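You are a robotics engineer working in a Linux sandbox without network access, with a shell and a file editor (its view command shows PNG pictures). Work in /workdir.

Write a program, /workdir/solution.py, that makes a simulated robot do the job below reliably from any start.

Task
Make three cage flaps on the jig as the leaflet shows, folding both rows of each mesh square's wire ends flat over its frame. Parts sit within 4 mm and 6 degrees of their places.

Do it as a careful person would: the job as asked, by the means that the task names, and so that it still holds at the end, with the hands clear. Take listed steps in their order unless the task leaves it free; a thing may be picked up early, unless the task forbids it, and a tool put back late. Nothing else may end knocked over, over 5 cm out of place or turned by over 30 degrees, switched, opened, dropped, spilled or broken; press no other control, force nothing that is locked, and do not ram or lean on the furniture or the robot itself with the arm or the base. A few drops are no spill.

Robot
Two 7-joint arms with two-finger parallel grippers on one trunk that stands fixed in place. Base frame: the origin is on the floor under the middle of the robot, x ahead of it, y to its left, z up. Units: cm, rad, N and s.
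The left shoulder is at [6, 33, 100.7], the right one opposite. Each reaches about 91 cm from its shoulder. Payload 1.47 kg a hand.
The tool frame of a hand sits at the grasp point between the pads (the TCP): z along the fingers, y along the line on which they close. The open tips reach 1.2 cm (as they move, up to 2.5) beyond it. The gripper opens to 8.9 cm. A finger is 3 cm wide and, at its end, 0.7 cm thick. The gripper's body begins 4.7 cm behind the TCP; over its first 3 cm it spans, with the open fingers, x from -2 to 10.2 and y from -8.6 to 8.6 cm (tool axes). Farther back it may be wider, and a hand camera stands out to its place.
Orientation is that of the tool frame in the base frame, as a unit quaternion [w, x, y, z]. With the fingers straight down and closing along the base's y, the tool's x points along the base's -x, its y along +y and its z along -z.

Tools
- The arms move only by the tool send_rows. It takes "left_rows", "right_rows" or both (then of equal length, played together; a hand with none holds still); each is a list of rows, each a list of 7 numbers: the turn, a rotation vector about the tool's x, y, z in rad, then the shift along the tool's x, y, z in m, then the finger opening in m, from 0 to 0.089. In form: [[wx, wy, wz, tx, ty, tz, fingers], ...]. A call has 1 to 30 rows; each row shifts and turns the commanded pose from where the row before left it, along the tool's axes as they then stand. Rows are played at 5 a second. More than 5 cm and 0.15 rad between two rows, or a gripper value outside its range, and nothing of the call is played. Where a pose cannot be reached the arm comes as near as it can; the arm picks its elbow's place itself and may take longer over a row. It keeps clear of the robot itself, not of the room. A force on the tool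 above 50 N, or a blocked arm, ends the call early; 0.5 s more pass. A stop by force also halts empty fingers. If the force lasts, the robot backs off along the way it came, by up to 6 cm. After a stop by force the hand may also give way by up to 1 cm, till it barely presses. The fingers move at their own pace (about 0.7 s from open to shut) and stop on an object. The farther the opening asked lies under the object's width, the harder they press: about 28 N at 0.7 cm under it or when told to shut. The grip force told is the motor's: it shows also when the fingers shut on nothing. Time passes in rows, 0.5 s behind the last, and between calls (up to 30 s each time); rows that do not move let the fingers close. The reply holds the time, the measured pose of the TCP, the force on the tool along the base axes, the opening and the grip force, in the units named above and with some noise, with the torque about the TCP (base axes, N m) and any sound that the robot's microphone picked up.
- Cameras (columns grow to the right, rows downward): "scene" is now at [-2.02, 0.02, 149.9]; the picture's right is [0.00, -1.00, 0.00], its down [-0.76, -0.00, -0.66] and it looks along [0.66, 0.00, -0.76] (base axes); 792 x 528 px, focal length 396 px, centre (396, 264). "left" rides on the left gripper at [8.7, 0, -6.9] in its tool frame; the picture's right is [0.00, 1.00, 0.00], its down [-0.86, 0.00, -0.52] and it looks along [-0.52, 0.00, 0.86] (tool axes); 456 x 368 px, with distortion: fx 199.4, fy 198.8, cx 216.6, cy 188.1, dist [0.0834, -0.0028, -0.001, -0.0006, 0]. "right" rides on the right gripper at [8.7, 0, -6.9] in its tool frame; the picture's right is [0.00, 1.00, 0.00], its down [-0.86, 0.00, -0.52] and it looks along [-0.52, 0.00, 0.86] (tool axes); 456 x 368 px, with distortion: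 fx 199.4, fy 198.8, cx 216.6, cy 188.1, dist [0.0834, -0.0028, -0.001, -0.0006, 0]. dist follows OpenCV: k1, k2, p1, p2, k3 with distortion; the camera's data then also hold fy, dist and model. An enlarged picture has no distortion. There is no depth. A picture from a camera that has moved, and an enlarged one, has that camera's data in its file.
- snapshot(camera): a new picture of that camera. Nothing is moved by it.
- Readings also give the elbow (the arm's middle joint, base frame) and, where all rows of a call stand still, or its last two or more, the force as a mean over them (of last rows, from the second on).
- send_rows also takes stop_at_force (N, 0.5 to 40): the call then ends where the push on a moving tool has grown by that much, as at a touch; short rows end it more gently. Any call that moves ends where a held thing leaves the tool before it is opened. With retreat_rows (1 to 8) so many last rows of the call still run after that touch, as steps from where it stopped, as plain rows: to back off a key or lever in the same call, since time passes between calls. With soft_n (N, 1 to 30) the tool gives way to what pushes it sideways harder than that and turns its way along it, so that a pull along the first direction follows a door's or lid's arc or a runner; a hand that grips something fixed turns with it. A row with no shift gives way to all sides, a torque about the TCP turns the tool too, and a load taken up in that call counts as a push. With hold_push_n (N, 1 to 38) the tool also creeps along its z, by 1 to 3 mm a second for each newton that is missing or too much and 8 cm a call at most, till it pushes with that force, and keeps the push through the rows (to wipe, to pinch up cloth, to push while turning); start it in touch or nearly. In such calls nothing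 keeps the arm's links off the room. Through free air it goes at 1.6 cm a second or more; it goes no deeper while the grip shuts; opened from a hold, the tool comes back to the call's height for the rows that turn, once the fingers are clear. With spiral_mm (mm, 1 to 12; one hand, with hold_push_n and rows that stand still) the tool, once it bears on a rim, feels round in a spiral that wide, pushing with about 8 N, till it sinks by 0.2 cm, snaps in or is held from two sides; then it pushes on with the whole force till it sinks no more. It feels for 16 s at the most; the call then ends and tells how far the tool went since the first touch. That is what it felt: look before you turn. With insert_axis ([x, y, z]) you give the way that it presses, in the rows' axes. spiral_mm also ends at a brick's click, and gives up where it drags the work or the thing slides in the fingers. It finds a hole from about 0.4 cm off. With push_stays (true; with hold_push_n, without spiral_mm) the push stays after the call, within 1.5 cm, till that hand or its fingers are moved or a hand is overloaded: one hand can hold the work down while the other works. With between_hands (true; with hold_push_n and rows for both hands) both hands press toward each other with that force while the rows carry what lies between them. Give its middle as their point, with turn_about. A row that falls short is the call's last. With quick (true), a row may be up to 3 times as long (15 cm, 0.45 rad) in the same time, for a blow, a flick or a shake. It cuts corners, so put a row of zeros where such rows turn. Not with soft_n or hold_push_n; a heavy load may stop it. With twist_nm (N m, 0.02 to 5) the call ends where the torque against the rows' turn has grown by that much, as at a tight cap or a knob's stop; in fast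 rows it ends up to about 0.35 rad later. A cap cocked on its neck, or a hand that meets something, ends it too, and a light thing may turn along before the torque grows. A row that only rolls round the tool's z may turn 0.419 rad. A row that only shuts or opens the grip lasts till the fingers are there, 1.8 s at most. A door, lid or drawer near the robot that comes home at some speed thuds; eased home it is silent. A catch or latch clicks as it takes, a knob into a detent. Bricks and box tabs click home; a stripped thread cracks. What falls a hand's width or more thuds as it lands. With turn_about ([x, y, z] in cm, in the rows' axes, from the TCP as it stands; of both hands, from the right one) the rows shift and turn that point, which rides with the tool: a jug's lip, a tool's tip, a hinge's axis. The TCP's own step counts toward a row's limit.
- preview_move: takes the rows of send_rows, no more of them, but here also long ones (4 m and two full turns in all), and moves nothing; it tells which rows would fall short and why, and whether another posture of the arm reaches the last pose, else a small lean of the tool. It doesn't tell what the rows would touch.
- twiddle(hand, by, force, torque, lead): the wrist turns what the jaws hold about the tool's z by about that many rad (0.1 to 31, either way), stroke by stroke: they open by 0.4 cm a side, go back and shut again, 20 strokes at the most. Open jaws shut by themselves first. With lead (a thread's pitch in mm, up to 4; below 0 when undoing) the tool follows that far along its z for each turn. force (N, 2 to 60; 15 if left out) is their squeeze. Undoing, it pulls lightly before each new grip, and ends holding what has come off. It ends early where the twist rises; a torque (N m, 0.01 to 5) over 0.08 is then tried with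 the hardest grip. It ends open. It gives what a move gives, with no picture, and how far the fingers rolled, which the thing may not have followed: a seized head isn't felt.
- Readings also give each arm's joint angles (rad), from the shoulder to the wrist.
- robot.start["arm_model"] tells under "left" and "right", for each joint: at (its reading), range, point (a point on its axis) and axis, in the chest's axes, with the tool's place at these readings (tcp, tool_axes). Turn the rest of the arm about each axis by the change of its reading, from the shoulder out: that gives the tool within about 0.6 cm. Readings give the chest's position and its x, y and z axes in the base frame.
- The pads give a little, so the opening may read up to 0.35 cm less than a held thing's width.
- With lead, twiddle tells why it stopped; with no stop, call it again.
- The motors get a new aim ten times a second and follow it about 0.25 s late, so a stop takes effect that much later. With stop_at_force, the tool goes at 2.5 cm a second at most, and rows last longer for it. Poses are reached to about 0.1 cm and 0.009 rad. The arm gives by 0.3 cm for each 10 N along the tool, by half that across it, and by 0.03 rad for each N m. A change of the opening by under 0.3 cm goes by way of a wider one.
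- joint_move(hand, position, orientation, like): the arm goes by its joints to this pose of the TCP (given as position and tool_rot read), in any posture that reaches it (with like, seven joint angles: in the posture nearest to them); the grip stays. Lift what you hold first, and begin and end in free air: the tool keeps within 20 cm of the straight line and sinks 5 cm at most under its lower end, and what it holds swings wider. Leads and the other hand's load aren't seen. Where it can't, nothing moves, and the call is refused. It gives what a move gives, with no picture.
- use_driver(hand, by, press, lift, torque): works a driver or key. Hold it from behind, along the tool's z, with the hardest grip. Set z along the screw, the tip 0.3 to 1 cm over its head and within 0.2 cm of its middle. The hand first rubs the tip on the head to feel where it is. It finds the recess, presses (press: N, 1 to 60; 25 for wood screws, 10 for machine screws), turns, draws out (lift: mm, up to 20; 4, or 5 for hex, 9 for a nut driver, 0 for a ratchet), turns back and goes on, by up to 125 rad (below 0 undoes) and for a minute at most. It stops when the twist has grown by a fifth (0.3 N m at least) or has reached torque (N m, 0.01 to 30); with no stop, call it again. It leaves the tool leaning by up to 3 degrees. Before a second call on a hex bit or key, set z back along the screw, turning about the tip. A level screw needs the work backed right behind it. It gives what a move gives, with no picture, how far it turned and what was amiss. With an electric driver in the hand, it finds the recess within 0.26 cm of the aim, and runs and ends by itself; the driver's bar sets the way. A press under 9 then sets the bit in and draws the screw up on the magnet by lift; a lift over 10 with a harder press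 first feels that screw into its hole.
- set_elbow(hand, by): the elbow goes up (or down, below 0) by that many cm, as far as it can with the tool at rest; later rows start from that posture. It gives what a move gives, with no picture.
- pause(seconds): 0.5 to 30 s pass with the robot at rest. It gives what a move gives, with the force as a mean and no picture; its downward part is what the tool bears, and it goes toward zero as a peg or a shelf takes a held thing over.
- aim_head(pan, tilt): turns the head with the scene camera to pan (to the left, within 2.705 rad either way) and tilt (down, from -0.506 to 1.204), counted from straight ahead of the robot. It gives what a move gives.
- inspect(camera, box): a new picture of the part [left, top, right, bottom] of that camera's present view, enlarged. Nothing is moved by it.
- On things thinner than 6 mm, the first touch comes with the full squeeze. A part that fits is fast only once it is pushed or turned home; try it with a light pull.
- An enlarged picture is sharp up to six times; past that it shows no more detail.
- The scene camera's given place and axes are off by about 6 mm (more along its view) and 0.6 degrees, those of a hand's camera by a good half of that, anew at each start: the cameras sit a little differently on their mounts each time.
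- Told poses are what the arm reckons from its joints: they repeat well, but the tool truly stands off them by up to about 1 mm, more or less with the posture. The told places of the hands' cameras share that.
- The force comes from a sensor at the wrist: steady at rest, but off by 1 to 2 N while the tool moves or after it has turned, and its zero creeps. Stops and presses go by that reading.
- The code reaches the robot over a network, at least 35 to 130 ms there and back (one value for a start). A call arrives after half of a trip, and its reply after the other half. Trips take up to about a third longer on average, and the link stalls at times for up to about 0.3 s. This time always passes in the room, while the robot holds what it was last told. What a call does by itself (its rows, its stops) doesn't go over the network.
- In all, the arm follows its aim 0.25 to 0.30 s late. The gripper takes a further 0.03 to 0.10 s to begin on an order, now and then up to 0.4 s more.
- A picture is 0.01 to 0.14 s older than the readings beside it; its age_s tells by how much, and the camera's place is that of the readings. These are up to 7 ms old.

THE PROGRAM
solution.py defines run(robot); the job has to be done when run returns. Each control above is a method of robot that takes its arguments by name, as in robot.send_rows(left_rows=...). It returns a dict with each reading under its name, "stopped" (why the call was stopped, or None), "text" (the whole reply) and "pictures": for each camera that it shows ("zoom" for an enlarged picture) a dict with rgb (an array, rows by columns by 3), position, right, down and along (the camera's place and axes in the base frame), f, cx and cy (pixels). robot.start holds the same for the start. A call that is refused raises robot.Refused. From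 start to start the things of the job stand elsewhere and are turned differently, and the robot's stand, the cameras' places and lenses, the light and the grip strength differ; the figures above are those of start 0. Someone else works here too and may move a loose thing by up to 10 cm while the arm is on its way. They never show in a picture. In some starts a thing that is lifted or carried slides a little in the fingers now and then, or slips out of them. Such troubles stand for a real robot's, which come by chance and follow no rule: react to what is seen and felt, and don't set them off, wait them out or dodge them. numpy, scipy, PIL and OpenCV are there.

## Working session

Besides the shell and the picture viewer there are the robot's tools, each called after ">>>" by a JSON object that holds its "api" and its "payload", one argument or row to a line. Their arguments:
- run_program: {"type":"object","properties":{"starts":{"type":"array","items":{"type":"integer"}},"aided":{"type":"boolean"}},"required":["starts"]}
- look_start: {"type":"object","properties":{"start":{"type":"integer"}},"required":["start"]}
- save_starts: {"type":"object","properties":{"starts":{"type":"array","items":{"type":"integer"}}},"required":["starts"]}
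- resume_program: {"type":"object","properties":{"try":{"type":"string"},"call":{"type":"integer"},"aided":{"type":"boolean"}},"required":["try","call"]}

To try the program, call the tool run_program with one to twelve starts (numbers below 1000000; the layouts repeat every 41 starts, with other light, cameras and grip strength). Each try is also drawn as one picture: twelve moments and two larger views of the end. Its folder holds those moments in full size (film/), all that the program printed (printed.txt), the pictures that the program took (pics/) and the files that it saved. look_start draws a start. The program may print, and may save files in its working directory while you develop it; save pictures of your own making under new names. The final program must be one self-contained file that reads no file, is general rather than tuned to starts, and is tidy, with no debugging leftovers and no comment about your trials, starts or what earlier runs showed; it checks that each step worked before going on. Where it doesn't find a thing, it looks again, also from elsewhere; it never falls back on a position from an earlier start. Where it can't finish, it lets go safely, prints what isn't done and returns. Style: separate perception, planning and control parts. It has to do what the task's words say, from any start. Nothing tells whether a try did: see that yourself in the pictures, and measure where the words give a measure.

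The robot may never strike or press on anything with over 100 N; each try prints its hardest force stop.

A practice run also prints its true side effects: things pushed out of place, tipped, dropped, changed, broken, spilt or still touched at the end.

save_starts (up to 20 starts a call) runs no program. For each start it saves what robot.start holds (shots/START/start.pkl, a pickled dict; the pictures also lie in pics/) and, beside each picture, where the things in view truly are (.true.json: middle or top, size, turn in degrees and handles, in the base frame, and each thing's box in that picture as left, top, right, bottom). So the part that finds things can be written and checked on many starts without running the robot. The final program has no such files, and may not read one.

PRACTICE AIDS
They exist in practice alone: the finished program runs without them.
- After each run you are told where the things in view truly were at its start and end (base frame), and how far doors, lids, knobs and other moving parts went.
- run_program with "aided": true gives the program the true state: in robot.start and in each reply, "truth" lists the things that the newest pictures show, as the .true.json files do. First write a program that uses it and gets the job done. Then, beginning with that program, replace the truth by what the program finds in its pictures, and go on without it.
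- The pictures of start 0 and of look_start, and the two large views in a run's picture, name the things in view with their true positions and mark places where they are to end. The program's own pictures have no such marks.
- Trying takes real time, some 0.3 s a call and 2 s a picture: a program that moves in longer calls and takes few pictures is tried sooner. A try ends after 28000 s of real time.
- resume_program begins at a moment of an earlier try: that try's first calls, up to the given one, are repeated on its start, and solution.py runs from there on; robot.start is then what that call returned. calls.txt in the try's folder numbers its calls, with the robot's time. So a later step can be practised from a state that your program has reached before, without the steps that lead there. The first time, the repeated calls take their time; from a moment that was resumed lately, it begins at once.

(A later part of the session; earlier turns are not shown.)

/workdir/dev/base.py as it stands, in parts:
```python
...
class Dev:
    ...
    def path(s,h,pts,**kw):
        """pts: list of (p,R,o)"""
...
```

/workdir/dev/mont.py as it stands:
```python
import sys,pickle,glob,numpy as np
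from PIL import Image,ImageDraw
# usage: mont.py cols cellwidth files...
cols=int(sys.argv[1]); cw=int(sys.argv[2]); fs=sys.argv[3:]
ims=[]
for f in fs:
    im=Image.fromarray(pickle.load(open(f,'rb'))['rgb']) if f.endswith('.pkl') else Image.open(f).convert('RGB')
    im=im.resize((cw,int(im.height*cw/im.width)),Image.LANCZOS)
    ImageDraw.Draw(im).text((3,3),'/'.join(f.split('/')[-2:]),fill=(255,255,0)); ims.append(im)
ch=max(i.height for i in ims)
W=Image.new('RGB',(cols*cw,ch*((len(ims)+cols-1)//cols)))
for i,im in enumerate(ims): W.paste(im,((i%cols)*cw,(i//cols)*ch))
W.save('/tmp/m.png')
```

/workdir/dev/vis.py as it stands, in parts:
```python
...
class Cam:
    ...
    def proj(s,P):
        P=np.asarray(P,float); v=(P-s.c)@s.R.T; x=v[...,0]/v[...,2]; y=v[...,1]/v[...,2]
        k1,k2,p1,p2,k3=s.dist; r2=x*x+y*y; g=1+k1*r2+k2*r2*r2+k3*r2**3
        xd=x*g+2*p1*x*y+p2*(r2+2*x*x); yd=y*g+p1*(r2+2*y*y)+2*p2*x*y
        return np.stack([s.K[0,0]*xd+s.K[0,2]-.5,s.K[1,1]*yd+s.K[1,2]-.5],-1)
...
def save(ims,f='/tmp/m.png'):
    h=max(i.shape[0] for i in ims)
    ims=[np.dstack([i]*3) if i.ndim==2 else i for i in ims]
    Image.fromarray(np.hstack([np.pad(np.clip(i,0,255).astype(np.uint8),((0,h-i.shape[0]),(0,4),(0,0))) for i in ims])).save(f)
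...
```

>>> {"api": "resume_program", "payload": {
  "try": "011_start4",
  "call": 32,
  "aided": true
}}

```text
start 4: the program ran to its end; ended at 83 s after 25 calls; force stops 0; side effects: none; picture: runs/013_start4/film.png
truly, at the start (base frame, cm): pronged mesh square middle [58.6, 30.9, 75.4], turned -64.0 degrees; bent flap frame middle [79.1, 37.3, 77.3], turned -90.0 degrees; pronged mesh square middle [74.5, 26.2, 75.4], turned 100.0 degrees; bent flap frame middle [79.1, -25.7, 77.3], turned -90.0 degrees; pronged mesh square middle [54.3, -36.5, 75.4], turned 5.0 degrees; bent flap frame middle [79.1, -37.4, 77.3], turned -90.0 degrees; flap jig middle [68.5, 0.7, 77.1], turned -90.0 degrees
truly, at the end (base frame, cm): pronged mesh square middle [65.0, 12.4, 78.4], turned -90.0 degrees; bent flap frame middle [72.1, 12.6, 78.5], turned -90.0 degrees; pronged mesh square middle [74.5, 26.2, 75.4], turned 100.0 degrees; bent flap frame middle [79.1, -25.7, 77.3], turned -90.0 degrees; pronged mesh square middle [54.3, -36.5, 75.4], turned 5.0 degrees; bent flap frame middle [79.1, -37.4, 77.3], turned -90.0 degrees; row of wire ends middle [65.0, 16.0, 79.1], turned to -0.0 degrees (shut -30.0, open 105.0); row of wire ends middle [65.0, 8.8, 79.1], turned to -0.0 degrees (shut -30.0, open 105.0); flap jig middle [68.5, 0.7, 77.1], turned -90.0 degrees; cage flap job board middle [78.5, 0.0, 75.6], turned -90.0 degrees; leaflet middle [95.8, 4.0, 88.5], turned -90.0 degrees
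truly, parts that move: row of wire ends turns from -30 (shut) to 105 (open) degrees: -0 at the start, -0 to -0 on the way, -0 at the end; row of wire ends turns from -30 (shut) to 105 (open) degrees: -0 at the start, -0 to -0 on the way, -0 at the end; row of wire ends turns from -30 (shut) to 105 (open) degrees: 0 at the start, 0 to 0 on the way, -0 at the end; row of wire ends turns from -30 (shut) to 105 (open) degrees: -0 at the start, -0 to -0 on the way, -0 at the end; row of wire ends turns from -30 (shut) to 105 (open) degrees: -0 at the start, -0 to -0 on the way, -0 at the end
.6] T [-0.01, 0.04, 0.0] o 6.88 g 15.8 stop 
      frame[79.1, 37.2, 82.7]-90.0,0 jig[68.5, 0.7, 77.1]-90.0,0
over left t 61.3 p [64.8, 12.41, 84.14] err [ 0.05  0.01 -0.06] [ 0.11 -0.11 -0.23] F [0.2, 0.1, -0.1] T [-0.02, 0.04, 0.01] o 6.88 g 16.3 stop 
hover left t 63.1 p [64.81, 12.53, 81.5] err [ 0.06  -0.02  -0.019] [ 0.11 -0.11 -0.23] F [0.2, 0.0, 0.2] T [-0.01, 0.02, 0.0] o 6.88 g 16.0 stop 
      square[65.0, 12.4, 78.4]-90.0,0 frame[72.2, 12.8, 80.0]-90.0,0 row-0.0 row-0.0 jig[68.5, 0.7, 77.1]-90.0,0
let left t 64.3 p [64.8, 12.54, 81.51] err [ 0.05  -0.01  -0.009] [ 0.11 -0.11 -0.23] F [0.2, 0.0, 0.2] T [0.01, 0.03, 0.0] o 7.56 g 0.0 stop 
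4.38]
left joints allow a turn about the tool's z of: [3.84, -3.142]
chest position: [0.01, -0.01, 100.7]
chest axes: [[1.0, 0.0, 0.0], [0.0, 1.0, 0.0], [0.0, 0.0, 1.0]]
head pan, tilt: [0.026, 0.864]
      square[65.0, 12.4, 78.4]-90.0,0 frame[72.1, 12.8, 78.5]-90.0,0 row-0.0 row-0.0 jig[68.5, 0.7, 77.1]-90.0,0
up left t 65.8 p [64.81, 12.41, 84.22] err [0.06 0.01 0.02] [ 0.11 -0.11 -0.23] F [0.1, 0.0, -0.4] T [0.01, 0.02, 0.0] o 7.56 g 0.1 stop 
up left t 67.6 p [60.03, 12.38, 82.18] err [ 0.13 -0.02 -0.02] [ 0.11 -0.11 -0.23] F [0.4, 0.1, -0.1] T [-0.01, 0.06, 0.01] o 7.56 g 0.0 stop 
at bend left t 69.8 p [60.02, 12.35, 80.13] err [ 0.12  -0.05  -0.019] [ 0.11 -0.11 -0.23] F [-0.2, -0.1, 0.0] T [0.02, -0.02, -0.01] o 7.56 g 0.2 stop 
grip left t 71.4 p [60.19, 12.38, 80.6] err [ 0.29  -0.02   0.451] [ 0.    0.34 -0.34] F [-0.4, 0.9, 6.4] T [0.04, -0.07, 0.0] o 6.23 g 2.4 stop 
lift left t 73.0 p [60.02, 12.41, 84.22] err [0.12 0.01 0.02] [ 0.   -0.11 -0.23] F [-0.3, 0.1, -0.1] T [-0.02, -0.04, -0.01] o 6.17 g 0.0 stop 
      square[65.0, 12.4, 78.4]-90.0,0 frame[72.1, 12.6, 78.5]-90.0,0 row-0.0 row-0.0 jig[68.5, 0.7, 77.1]-90.0,0
      square[65.0, 12.4, 78.4]-90.0,0 frame[72.1, 12.6, 78.5]-90.0,0 row-0.0 row-0.0 jig[68.5, 0.7, 77.1]-90.0,0
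down left t 81.4 p [60.07, 12.57, 80.64] err [ 0.17 -0.03  0.  ] [ 0.    0.   -0.11] F [-0.3, 0.1, 0.9] T [0.0, -0.01, -0.01] o 6.17 g 0.4 stop stopped in row 12 (left hand): the force on the tool changed
      square[65.0, 12.4, 78.4]-90.0,0 frame[72.1, 12.6, 78.5]-90.0,0 row-0.0 row-0.0 jig[68.5, 0.7, 77.1]-90.0,0
let left t 82.6 p [60.04, 12.6, 80.58] err [ 0.14  0.   -0.06] [ 0.    0.   -0.11] F [-0.1, -0.3, -0.3] T [0.05, -0.01, -0.01] o 7.56 g 0.0 stop 
      square[65.0, 12.4, 78.4]-90.0,0 frame[72.1, 12.6, 78.5]-90.0,0 row-0.0 row-0.0 jig[68.5, 0.7, 77.1]-90.0,0
```

```bash
cd /workdir; python3 dev/mont.py 3 600 runs/009_start4/{p1_0.5,p1_-0.4,p-1_0.5,p-1_-0.1,p-1_-1.0,end}.pkl
```

```text
(no output)
```

View /tmp/m.png

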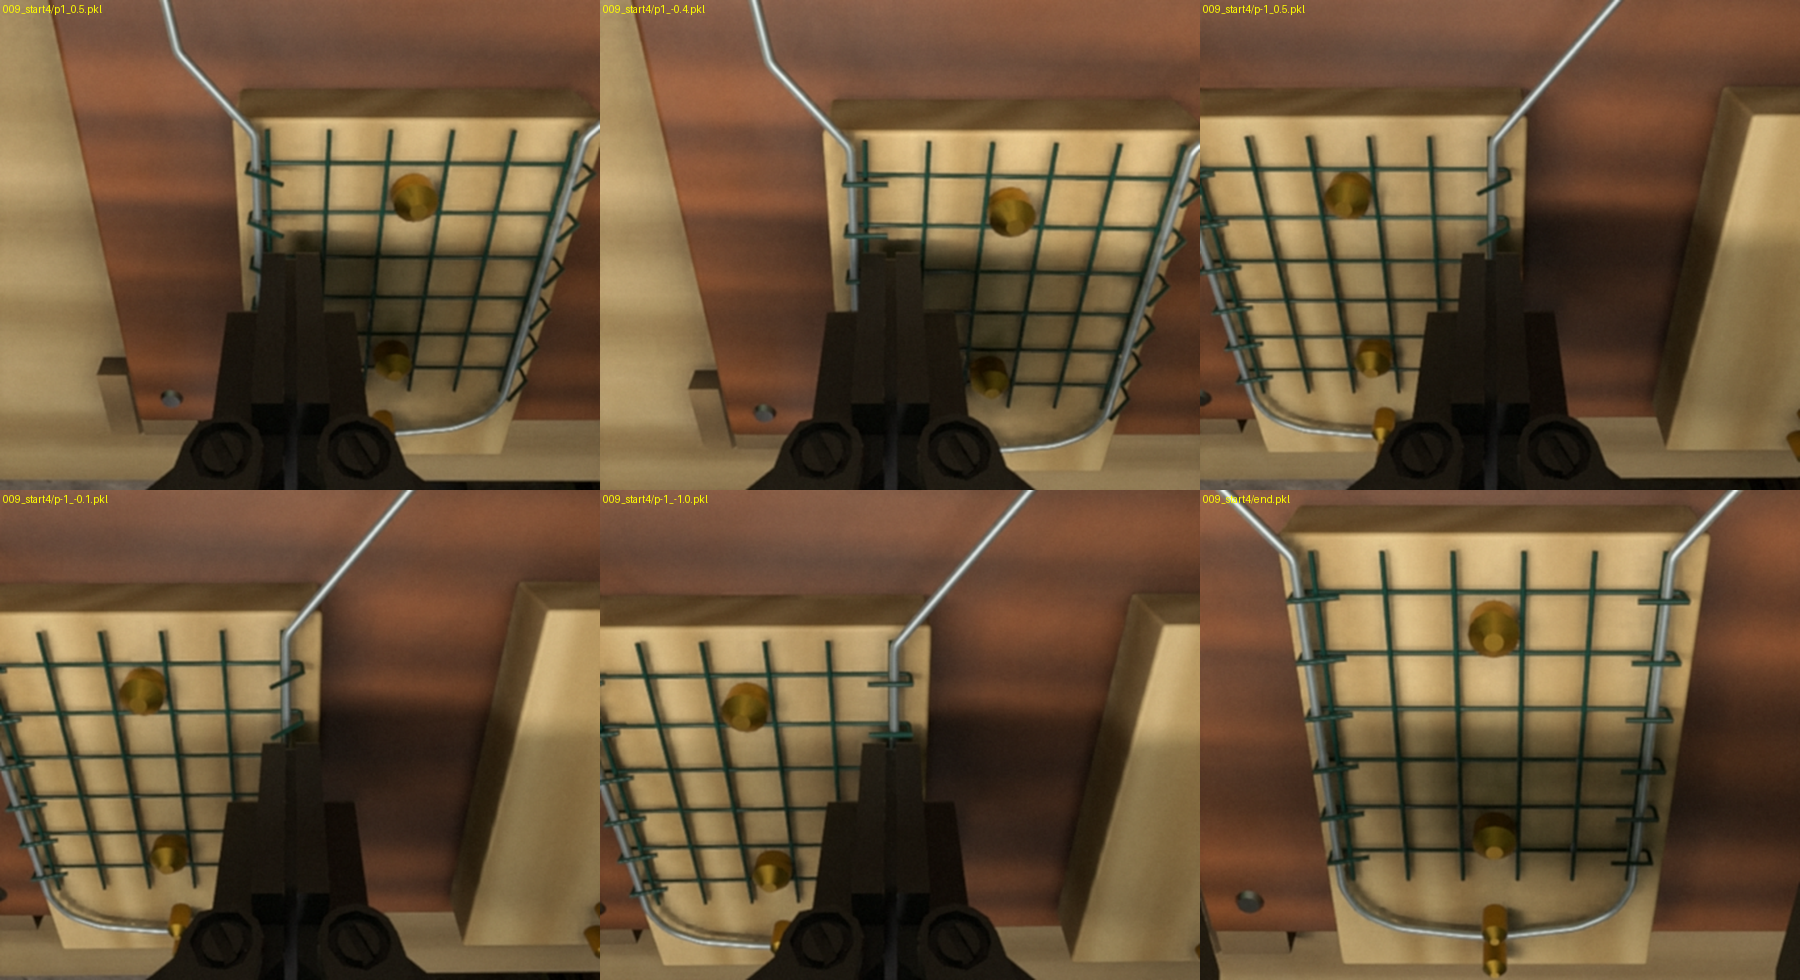

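```bash
cd /workdir; ls; ls dev runs shots; cat dev/base.py; cat dev/vis.py; cat dev/mont.py
```

```text
dev
pics
runs
shots
solution.py
start0
dev:
base.py
e1.py
e10.py
e2.py
e3.py
e4.py
e5.py
e6.py
e7.py
e8.py
e9.py
layouts.pkl
mont.py
vis.py

runs:
002_start4
003_start4
004_start4
005_start4
006_start4
007_start4
008_start4
009_start4
011_start4
012_start4
013_start4

shots:
0
1
10
11
12
13
14
15
16
17
18
19
2
20
21
22
23
24
25
26
27
3
4
5
6
7
8
9
import pickle, time
import numpy as np
import cv2
from scipy.spatial.transform import Rotation as Rot
np.set_printoptions(precision=3, suppress=True, linewidth=160)

def q2R(q): return Rot.from_quat([q[1],q[2],q[3],q[0]]).as_matrix()
def R2q(R):
    x,y,z,w=Rot.from_matrix(R).as_quat(); return [float(w),float(x),float(y),float(z)]
def toolR(yaw,tilt=0.0,roll=0.0):
    """yaw: heading (deg) of tool x (camera side); tilt>0: fingers lean to the camera side."""
    y=np.radians(yaw)
    x=np.array([np.cos(y),np.sin(y),0]); z=np.array([0,0,-1.0])
    R=np.column_stack([x,np.cross(z,x),z])
    return R@Rot.from_rotvec([0,np.radians(tilt),0]).as_matrix()@Rot.from_rotvec([np.radians(roll),0,0]).as_matrix()
CAM=np.array([8.7,0,-6.9]); CAMDIR=np.array([-0.517,0,0.856])
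class Dev:
    def __init__(s,robot):
        s.r=robot; s.last=robot.start; s.n=0
        if 'left_position' not in s.last: s.last=robot.pause(seconds=0.5)
        s.open={h:min(8.9,s.last[h+'_opening']) for h in('left','right')}
        for h in s.open:
            if s.last[h+'_grasp_force']>3: s.open[h]=max(0,s.open[h]-0.7)
        s.C={h:s.pose(h) for h in s.open}
    def pose(s,h): return np.array(s.last[h+'_position']),q2R(s.last[h+'_tool_rot'])
    def show(s,h,tag=''):
        r=s.last
        print(tag,h,'t',r['clock'],'p',r[h+'_position'],'err',s.pose(h)[0]-s.C[h][0],np.degrees(Rot.from_matrix(s.C[h][1].T@s.pose(h)[1]).as_rotvec()).round(2),'F',r[h+'_ft_force'],'T',r[h+'_wrist_torque'],'o',r[h+'_opening'],'g',r[h+'_grasp_force'],'stop',(r['stopped'] or '')[:60])
    def truth(s,r=None,key=''):
        for t in (r or s.last).get('truth') or []:
            if key in t['name']: print('    ',t['name'],t['centre'],t.get('yaw'),t.get('tilt'),t.get('now'),t.get('foot_top_z'))
    def jm(s,h,p,R,like=None):
        kw={} if like is None else {'like':like}
        s.last=s.r.joint_move(hand=h,position=[float(v) for v in p],orientation=R2q(R),**kw); s.C[h]=(np.array(p,float),R); return s.last
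    def rows(s,h,rows,**kw):
        s.last=s.r.send_rows(**{h+'_rows':[[float(v) for v in r] for r in rows]},**kw); return s.last
    def path(s,h,pts,**kw):
        """pts: list of (p,R,o)"""
        for i in range(0,len(pts),30):
            p0,R0=s.C[h]; rows=[]; pp,RR=p0,R0
            for p,R,o in pts[i:i+30]:
                p=np.array(p,float)
                rows.append(list(Rot.from_matrix(RR.T@R).as_rotvec())+list(RR.T@(p-pp)/100)+[o/100]); pp,RR=p,R
            s.rows(h,rows,**kw); s.open[h]=o; s.C[h]=(pp,RR)
            if s.last['stopped']:
                m,Rm=s.pose(h); d=pp-p0
                if np.linalg.norm(d)>1e-6 and 'lies on the row' in s.last['text']:
                    d=d/np.linalg.norm(d); s.C[h]=(p0+d*((m-p0)@d),RR)
                else: s.C[h]=(m,Rm)
                break
        return s.last
    def go(s,h,p,R=None,o=None,step=3.0,still=0,fine=0.25,**kw):
        p0,R0=s.C[h]; p=np.array(p,float)
        if R is None: R=R0
        if o is None: o=s.open[h]
        w=Rot.from_matrix(R0.T@R).as_rotvec(); d=p-p0; L=np.linalg.norm(d)
        tail=[]
        if fine and L>2*fine and step>fine: tail=[(p,R,o)]; d=d*(L-fine)/L
        n=int(max(1,np.ceil(np.linalg.norm(d)/step),np.ceil(np.linalg.norm(w)/0.12)))
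        pts=[(p0+d*(i+1)/n,R0@Rot.from_rotvec(w*(i+1)/n).as_matrix(),o) for i in range(n)]+tail+[(p,R,o)]*still
        return s.path(h,pts,**kw)
    def grip(s,h,o,n=2):
        s.open[h]=o
        return s.rows(h,[[0]*6+[o/100]]*n)
    def zoom(s,cam,box,name):
        r=s.r.inspect(camera=cam,box=[float(b) for b in box])
        p=dict(r['pictures']['zoom']); p['truth']=r.get('truth'); p['read']={k:v for k,v in s.last.items() if k not in('pictures','text','arm_model')}
        pickle.dump(p,open(name+'.pkl','wb')); return r
    def snap(s,cam,name):
        r=s.r.snapshot(camera=cam)
        p=dict(r['pictures'][cam]); p['truth']=r.get('truth'); p['read']={k:v for k,v in s.last.items() if k not in('pictures','text','arm_model')}
        pickle.dump(p,open(name+'.pkl','wb')); return r
    def zoom_at(s,h,P,half,name):
        p,R=s.pose(h)
        v=R.T@(np.array(P,float)-p)-CAM
        z=v@CAMDIR; u=216.6+199.4*v[1]/z; w=188.1+198.8*(v@np.array([-0.856,0,-0.517]))/z
        k=199.4*half/z
        return s.zoom(h,[max(0,u-k*1.24),max(0,w-k),min(456,u+k*1.24),min(368,w+k)],name)
def view(P,dist,yaw,tilt):
    R=toolR(yaw,tilt)
    return np.array(P,float)-R@(CAM+CAMDIR*dist),R
def tip(o): return 1.2+np.sqrt(5.5**2-(o/2-0.9)**2)-4.204
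def near(r,P,rad=12):
    for t in r.get('truth') or []:
        if np.linalg.norm(np.array(t['centre'][:2])-P[:2])<rad: print('    ',t['name'],t['centre'],t.get('yaw'),t.get('tilt'),t.get('now'),t.get('foot_top_z'))
def brief(r,P,rad=8):
    o=[]
    for t in r.get('truth') or []:
        if np.linalg.norm(np.array(t['centre'][:2])-P[:2])<rad or 'jig' in t['name']:
            o.append(f"row{t['now']}" if 'now' in t else f"{t['name'].split()[-1]}{t['centre']}{t['yaw']},{t['tilt']}")
    print('     ',' '.join(o))
import pickle,numpy as np,cv2
np.set_printoptions(precision=3, suppress=True, linewidth=160)
from PIL import Image
class Cam:
    def __init__(s,p):
        if isinstance(p,str): p=pickle.load(open(p,'rb'))
        s.p=p; s.rgb=p['rgb']; s.c=np.array(p['position'],float); s.R=np.array([p['right'],p['down'],p['along']],float)
        s.K=np.array([[p['f'],0,p['cx']],[0,p.get('fy',p['f']),p['cy']],[0,0,1.0]]); s.dist=np.array(p.get('dist',np.zeros(5)),float)
    def proj(s,P):
        P=np.asarray(P,float); v=(P-s.c)@s.R.T; x=v[...,0]/v[...,2]; y=v[...,1]/v[...,2]
        k1,k2,p1,p2,k3=s.dist; r2=x*x+y*y; g=1+k1*r2+k2*r2*r2+k3*r2**3
        xd=x*g+2*p1*x*y+p2*(r2+2*x*x); yd=y*g+p1*(r2+2*y*y)+2*p2*x*y
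        return np.stack([s.K[0,0]*xd+s.K[0,2]-.5,s.K[1,1]*yd+s.K[1,2]-.5],-1)
    def ray(s,uv):
        uv=np.asarray(uv,float)+.5; n=cv2.undistortPoints(uv.reshape(-1,1,2),s.K,s.dist).reshape(-1,2)
        return (np.c_[n,np.ones(len(n))]@s.R).reshape(uv.shape[:-1]+(3,))
    def at(s,uv,z):
        d=s.ray(uv); return s.c+d*((z-s.c[2])/d[...,2:3])
    def rect(s,x0,x1,y0,y1,z,ppc):
        xs=np.arange(x1,x0,-1/ppc); ys=np.arange(y1,y0,-1/ppc)
        X,Y=np.meshgrid(xs,ys,indexing='ij'); uv=s.proj(np.stack([X,Y,0*X+z],-1)).astype(np.float32)
        return cv2.remap(s.rgb,uv[...,0],uv[...,1],cv2.INTER_CUBIC)
def grid(im,x0,x1,y0,y1,ppc):
    im=im.copy(); o=im.copy()
    for x in range(int(np.ceil(x0)),int(x1)+1):
        r=int(round((x1-x)*ppc)); cv2.line(o,(0,r),(im.shape[1],r),(0,0,255),1)
    for y in range(int(np.ceil(y0)),int(y1)+1):
        c=int(round((y1-y)*ppc)); cv2.line(o,(c,0),(c,im.shape[0]),(0,0,255),1)
    im=(im*.75+o*.25).astype(np.uint8)
    for x in range(int(np.ceil(x0)),int(x1)+1): cv2.putText(im,str(x),(0,int(round((x1-x)*ppc))),0,.4,(0,0,0))
    for y in range(int(np.ceil(y0)),int(y1)+1): cv2.putText(im,str(y),(int(round((y1-y)*ppc)),12),0,.4,(0,0,0))
    return im
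def save(ims,f='/tmp/m.png'):
    h=max(i.shape[0] for i in ims)
    ims=[np.dstack([i]*3) if i.ndim==2 else i for i in ims]
    Image.fromarray(np.hstack([np.pad(np.clip(i,0,255).astype(np.uint8),((0,h-i.shape[0]),(0,4),(0,0))) for i in ims])).save(f)
def tri(obs):
    A=np.zeros((3,3));b=np.zeros(3)
    for c,uv in obs:
        d=c.ray(uv); d=d/np.linalg.norm(d); M=np.eye(3)-np.outer(d,d); A+=M; b+=M@c.c
    P=np.linalg.solve(A,b); return P,[np.round(c.proj(P)-uv,1) for c,uv in obs]
import sys,pickle,glob,numpy as np
from PIL import Image,ImageDraw
# usage: mont.py cols cellwidth files...
cols=int(sys.argv[1]); cw=int(sys.argv[2]); fs=sys.argv[3:]
ims=[]
for f in fs:
    im=Image.fromarray(pickle.load(open(f,'rb'))['rgb']) if f.endswith('.pkl') else Image.open(f).convert('RGB')
    im=im.resize((cw,int(im.height*cw/im.width)),Image.LANCZOS)
    ImageDraw.Draw(im).text((3,3),'/'.join(f.split('/')[-2:]),fill=(255,255,0)); ims.append(im)
ch=max(i.height for i in ims)
W=Image.new('RGB',(cols*cw,ch*((len(ims)+cols-1)//cols)))
for i,im in enumerate(ims): W.paste(im,((i%cols)*cw,(i//cols)*ch))
W.save('/tmp/m.png')
```

View /workdir/start0/pics/000_scene.png

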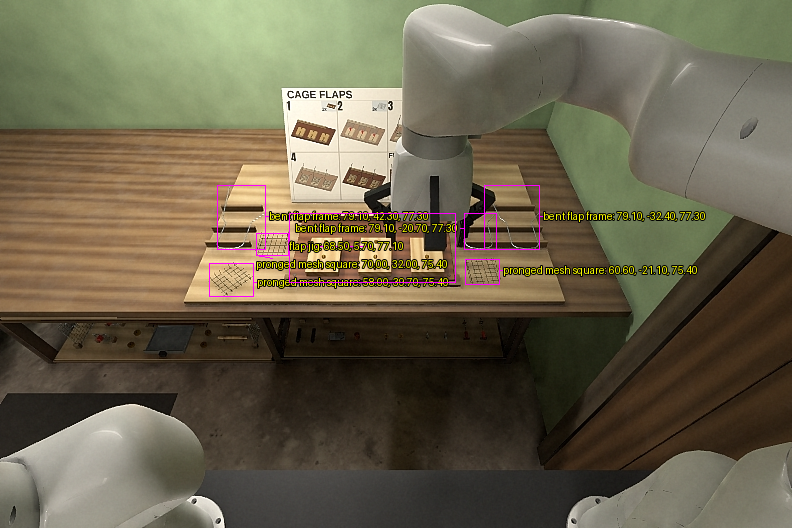

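```bash
cd /workdir; ls runs/002_start4/pics runs/003_start4 runs/005_start4 runs/006_start4 runs/009_start4 runs/011_start4 runs/013_start4; python3 dev/mont.py 4 456 runs/003_start4/{a0,a2,b0,b1,c0,c2}.pkl runs/005_start4/{m0,m2}.pkl runs/013_start4/{f2,f3,f4}.pkl runs/011_start4/s0.pkl
```

```text
runs/002_start4/pics:
000_left.json
000_left.png
000_right.json
000_right.png
000_scene.json
000_scene.png
001_zoom.json
001_zoom.png
002_zoom.json
002_zoom.png
003_zoom.json
003_zoom.png
004_zoom.json
004_zoom.png
005_zoom.json
005_zoom.png
006_zoom.json
006_zoom.png
007_zoom.json
007_zoom.png
008_zoom.json
008_zoom.png
009_zoom.json
009_zoom.png
010_zoom.json
010_zoom.png

runs/003_start4:
a0.pkl
a1.pkl
a2.pkl
a3.pkl
a4.pkl
b0.pkl
b1.pkl
c0.pkl
c1.pkl
c2.pkl
c3.pkl
calls.txt
film
film.png
pics
printed.txt
solution.py

runs/005_start4:
calls.txt
f0.pkl
f1.pkl
f2.pkl
f3.pkl
film
film.png
m0.pkl
m1.pkl
m2.pkl
pics
printed.txt
s.pkl
solution.py

runs/006_start4:
calls.txt
f4.pkl
f5.pkl
film
film.png
k5.4.pkl
k5.8.pkl
k6.2.pkl
k6.6.pkl
k7.0.pkl
k7.4.pkl
p0.pkl
p1.pkl
pics
printed.txt
s.pkl
solution.py

runs/009_start4:
calls.txt
end.pkl
film
film.png
k.pkl
p-1_-0.1.pkl
p-1_-0.4.pkl
p-1_-0.7.pkl
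p-1_-1.0.pkl
p-1_0.2.pkl
p-1_0.5.pkl
p1_-0.1.pkl
p1_-0.4.pkl
p1_-0.7.pkl
p1_-1.0.pkl
p1_0.2.pkl
p1_0.5.pkl
pics
printed.txt
solution.py

runs/011_start4:
calls.txt
f2.pkl
f3.pkl
f4.pkl
f5.pkl
fb.pkl
film
film.png
fl.pkl
fr.pkl
g0.pkl
g1.pkl
g2.pkl
g3.pkl
g4.pkl
g5.pkl
pics
printed.txt
s.pkl
s0.pkl
solution.py

runs/013_start4:
calls.txt
f2.pkl
f3.pkl
f4.pkl
f5.pkl
f6.pkl
f7.pkl
f8.pkl
film
film.png
pics
printed.txt
solution.py
```

View /tmp/m.png

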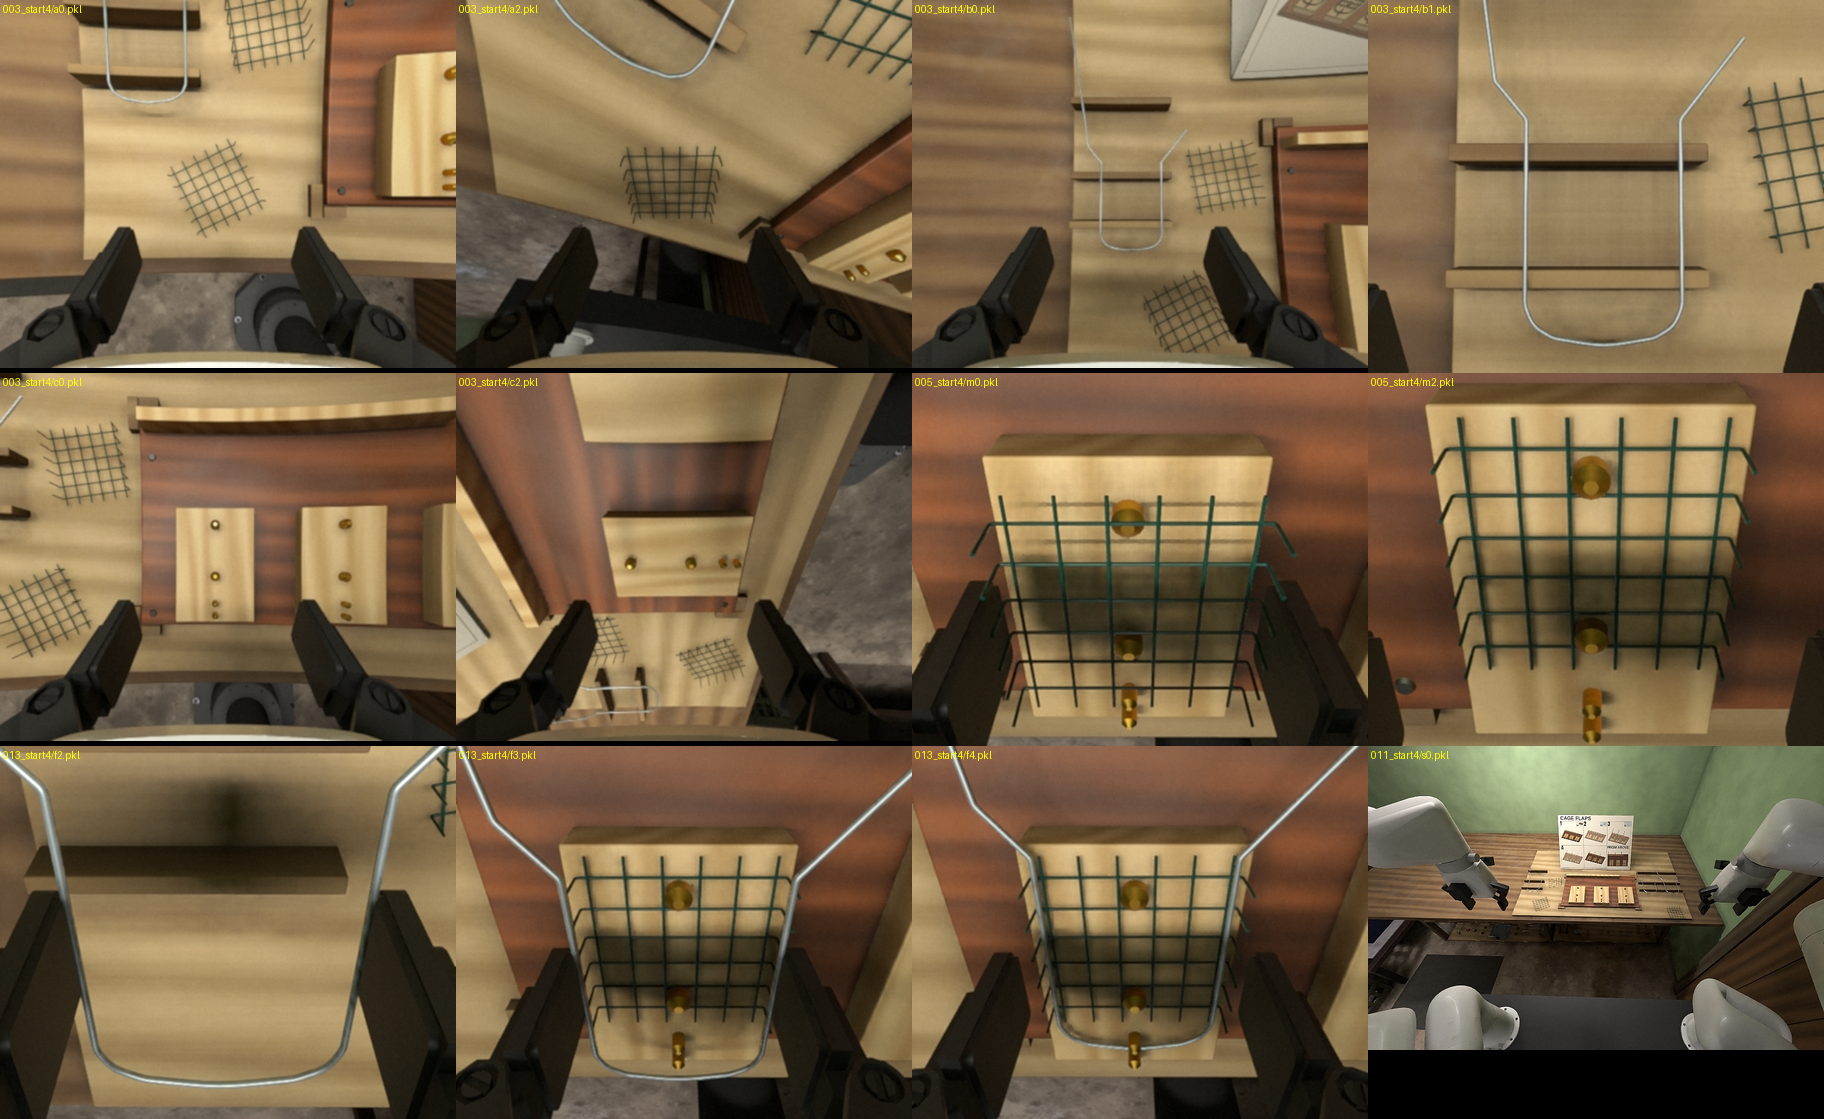

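```bash
cd /workdir; python3 - <<'E'
import pickle,numpy as np,sys
sys.path.insert(0,'dev')
from vis import *
L=pickle.load(open('dev/layouts.pkl','rb'))
print(type(L)); 
k=list(L)[0] if isinstance(L,dict) else 0
print(L[k])
ims=[]
for s in range(28):
    st=pickle.load(open(f'shots/{s}/start.pkl','rb'))
    c=Cam(st['pictures']['scene'])
    P=(55.9,-40.9,76) if s in(7,11) else (72,0,76)
    u,v=c.proj(P).astype(int)
    im=c.rgb[max(0,v-75):v+65,max(0,u-200):u+200]
    ims.append(np.pad(im,((0,140-im.shape[0]),(0,400-im.shape[1]),(0,0))))
Image.fromarray(np.vstack([np.hstack(ims[i:i+4]) for i in range(0,28,4)])).save('/tmp/m2.png')
E
python3 dev/mont.py 3 600 runs/002_start4/pics/00{1,2,3,4,5,6,7,8,9}_zoom.png
```

```text
<class 'dict'>
{'J': array([68.5,  5.7]), 'a': np.float64(0.0), 'F': [{'name': 'bent flap frame', 'centre': [79.1, 42.3, 77.3], 'size': [13.2, 26.0, 0.3], 'yaw': -90.0, 'tilt': 0, 'foot_top_z': [77.2, 77.4], 'box': [217, 185, 265, 249]}, {'name': 'bent flap frame', 'centre': [79.1, -20.7, 77.3], 'size': [13.2, 26.0, 0.3], 'yaw': -90.0, 'tilt': 0, 'foot_top_z': [77.1, 77.5], 'box': [464, 213, 496, 249]}, {'name': 'bent flap frame', 'centre': [79.1, -32.4, 77.3], 'size': [13.2, 26.0, 0.3], 'yaw': -90.0, 'tilt': 0, 'foot_top_z': [77.2, 77.4], 'box': [484, 185, 539, 249]}], 'M': [{'name': 'pronged mesh square', 'centre': [58.0, 39.7, 75.4], 'size': [7.3, 8.0, 0.5], 'yaw': 48.0, 'tilt': 0, 'foot_top_z': [75.2, 75.7], 'box': [209, 263, 253, 296]}, {'name': 'pronged mesh square', 'centre': [70.0, 32.0, 75.4], 'size': [7.3, 8.0, 0.5], 'yaw': -90.0, 'tilt': 0, 'foot_top_z': [75.2, 75.7], 'box': [256, 233, 288, 255]}, {'name': 'pronged mesh square', 'centre': [60.6, -21.1, 75.4], 'size': [7.3, 8.0, 0.5], 'yaw': 95.0, 'tilt': 0, 'foot_top_z': [75.2, 75.7], 'box':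 [465, 259, 499, 284]}]}
```

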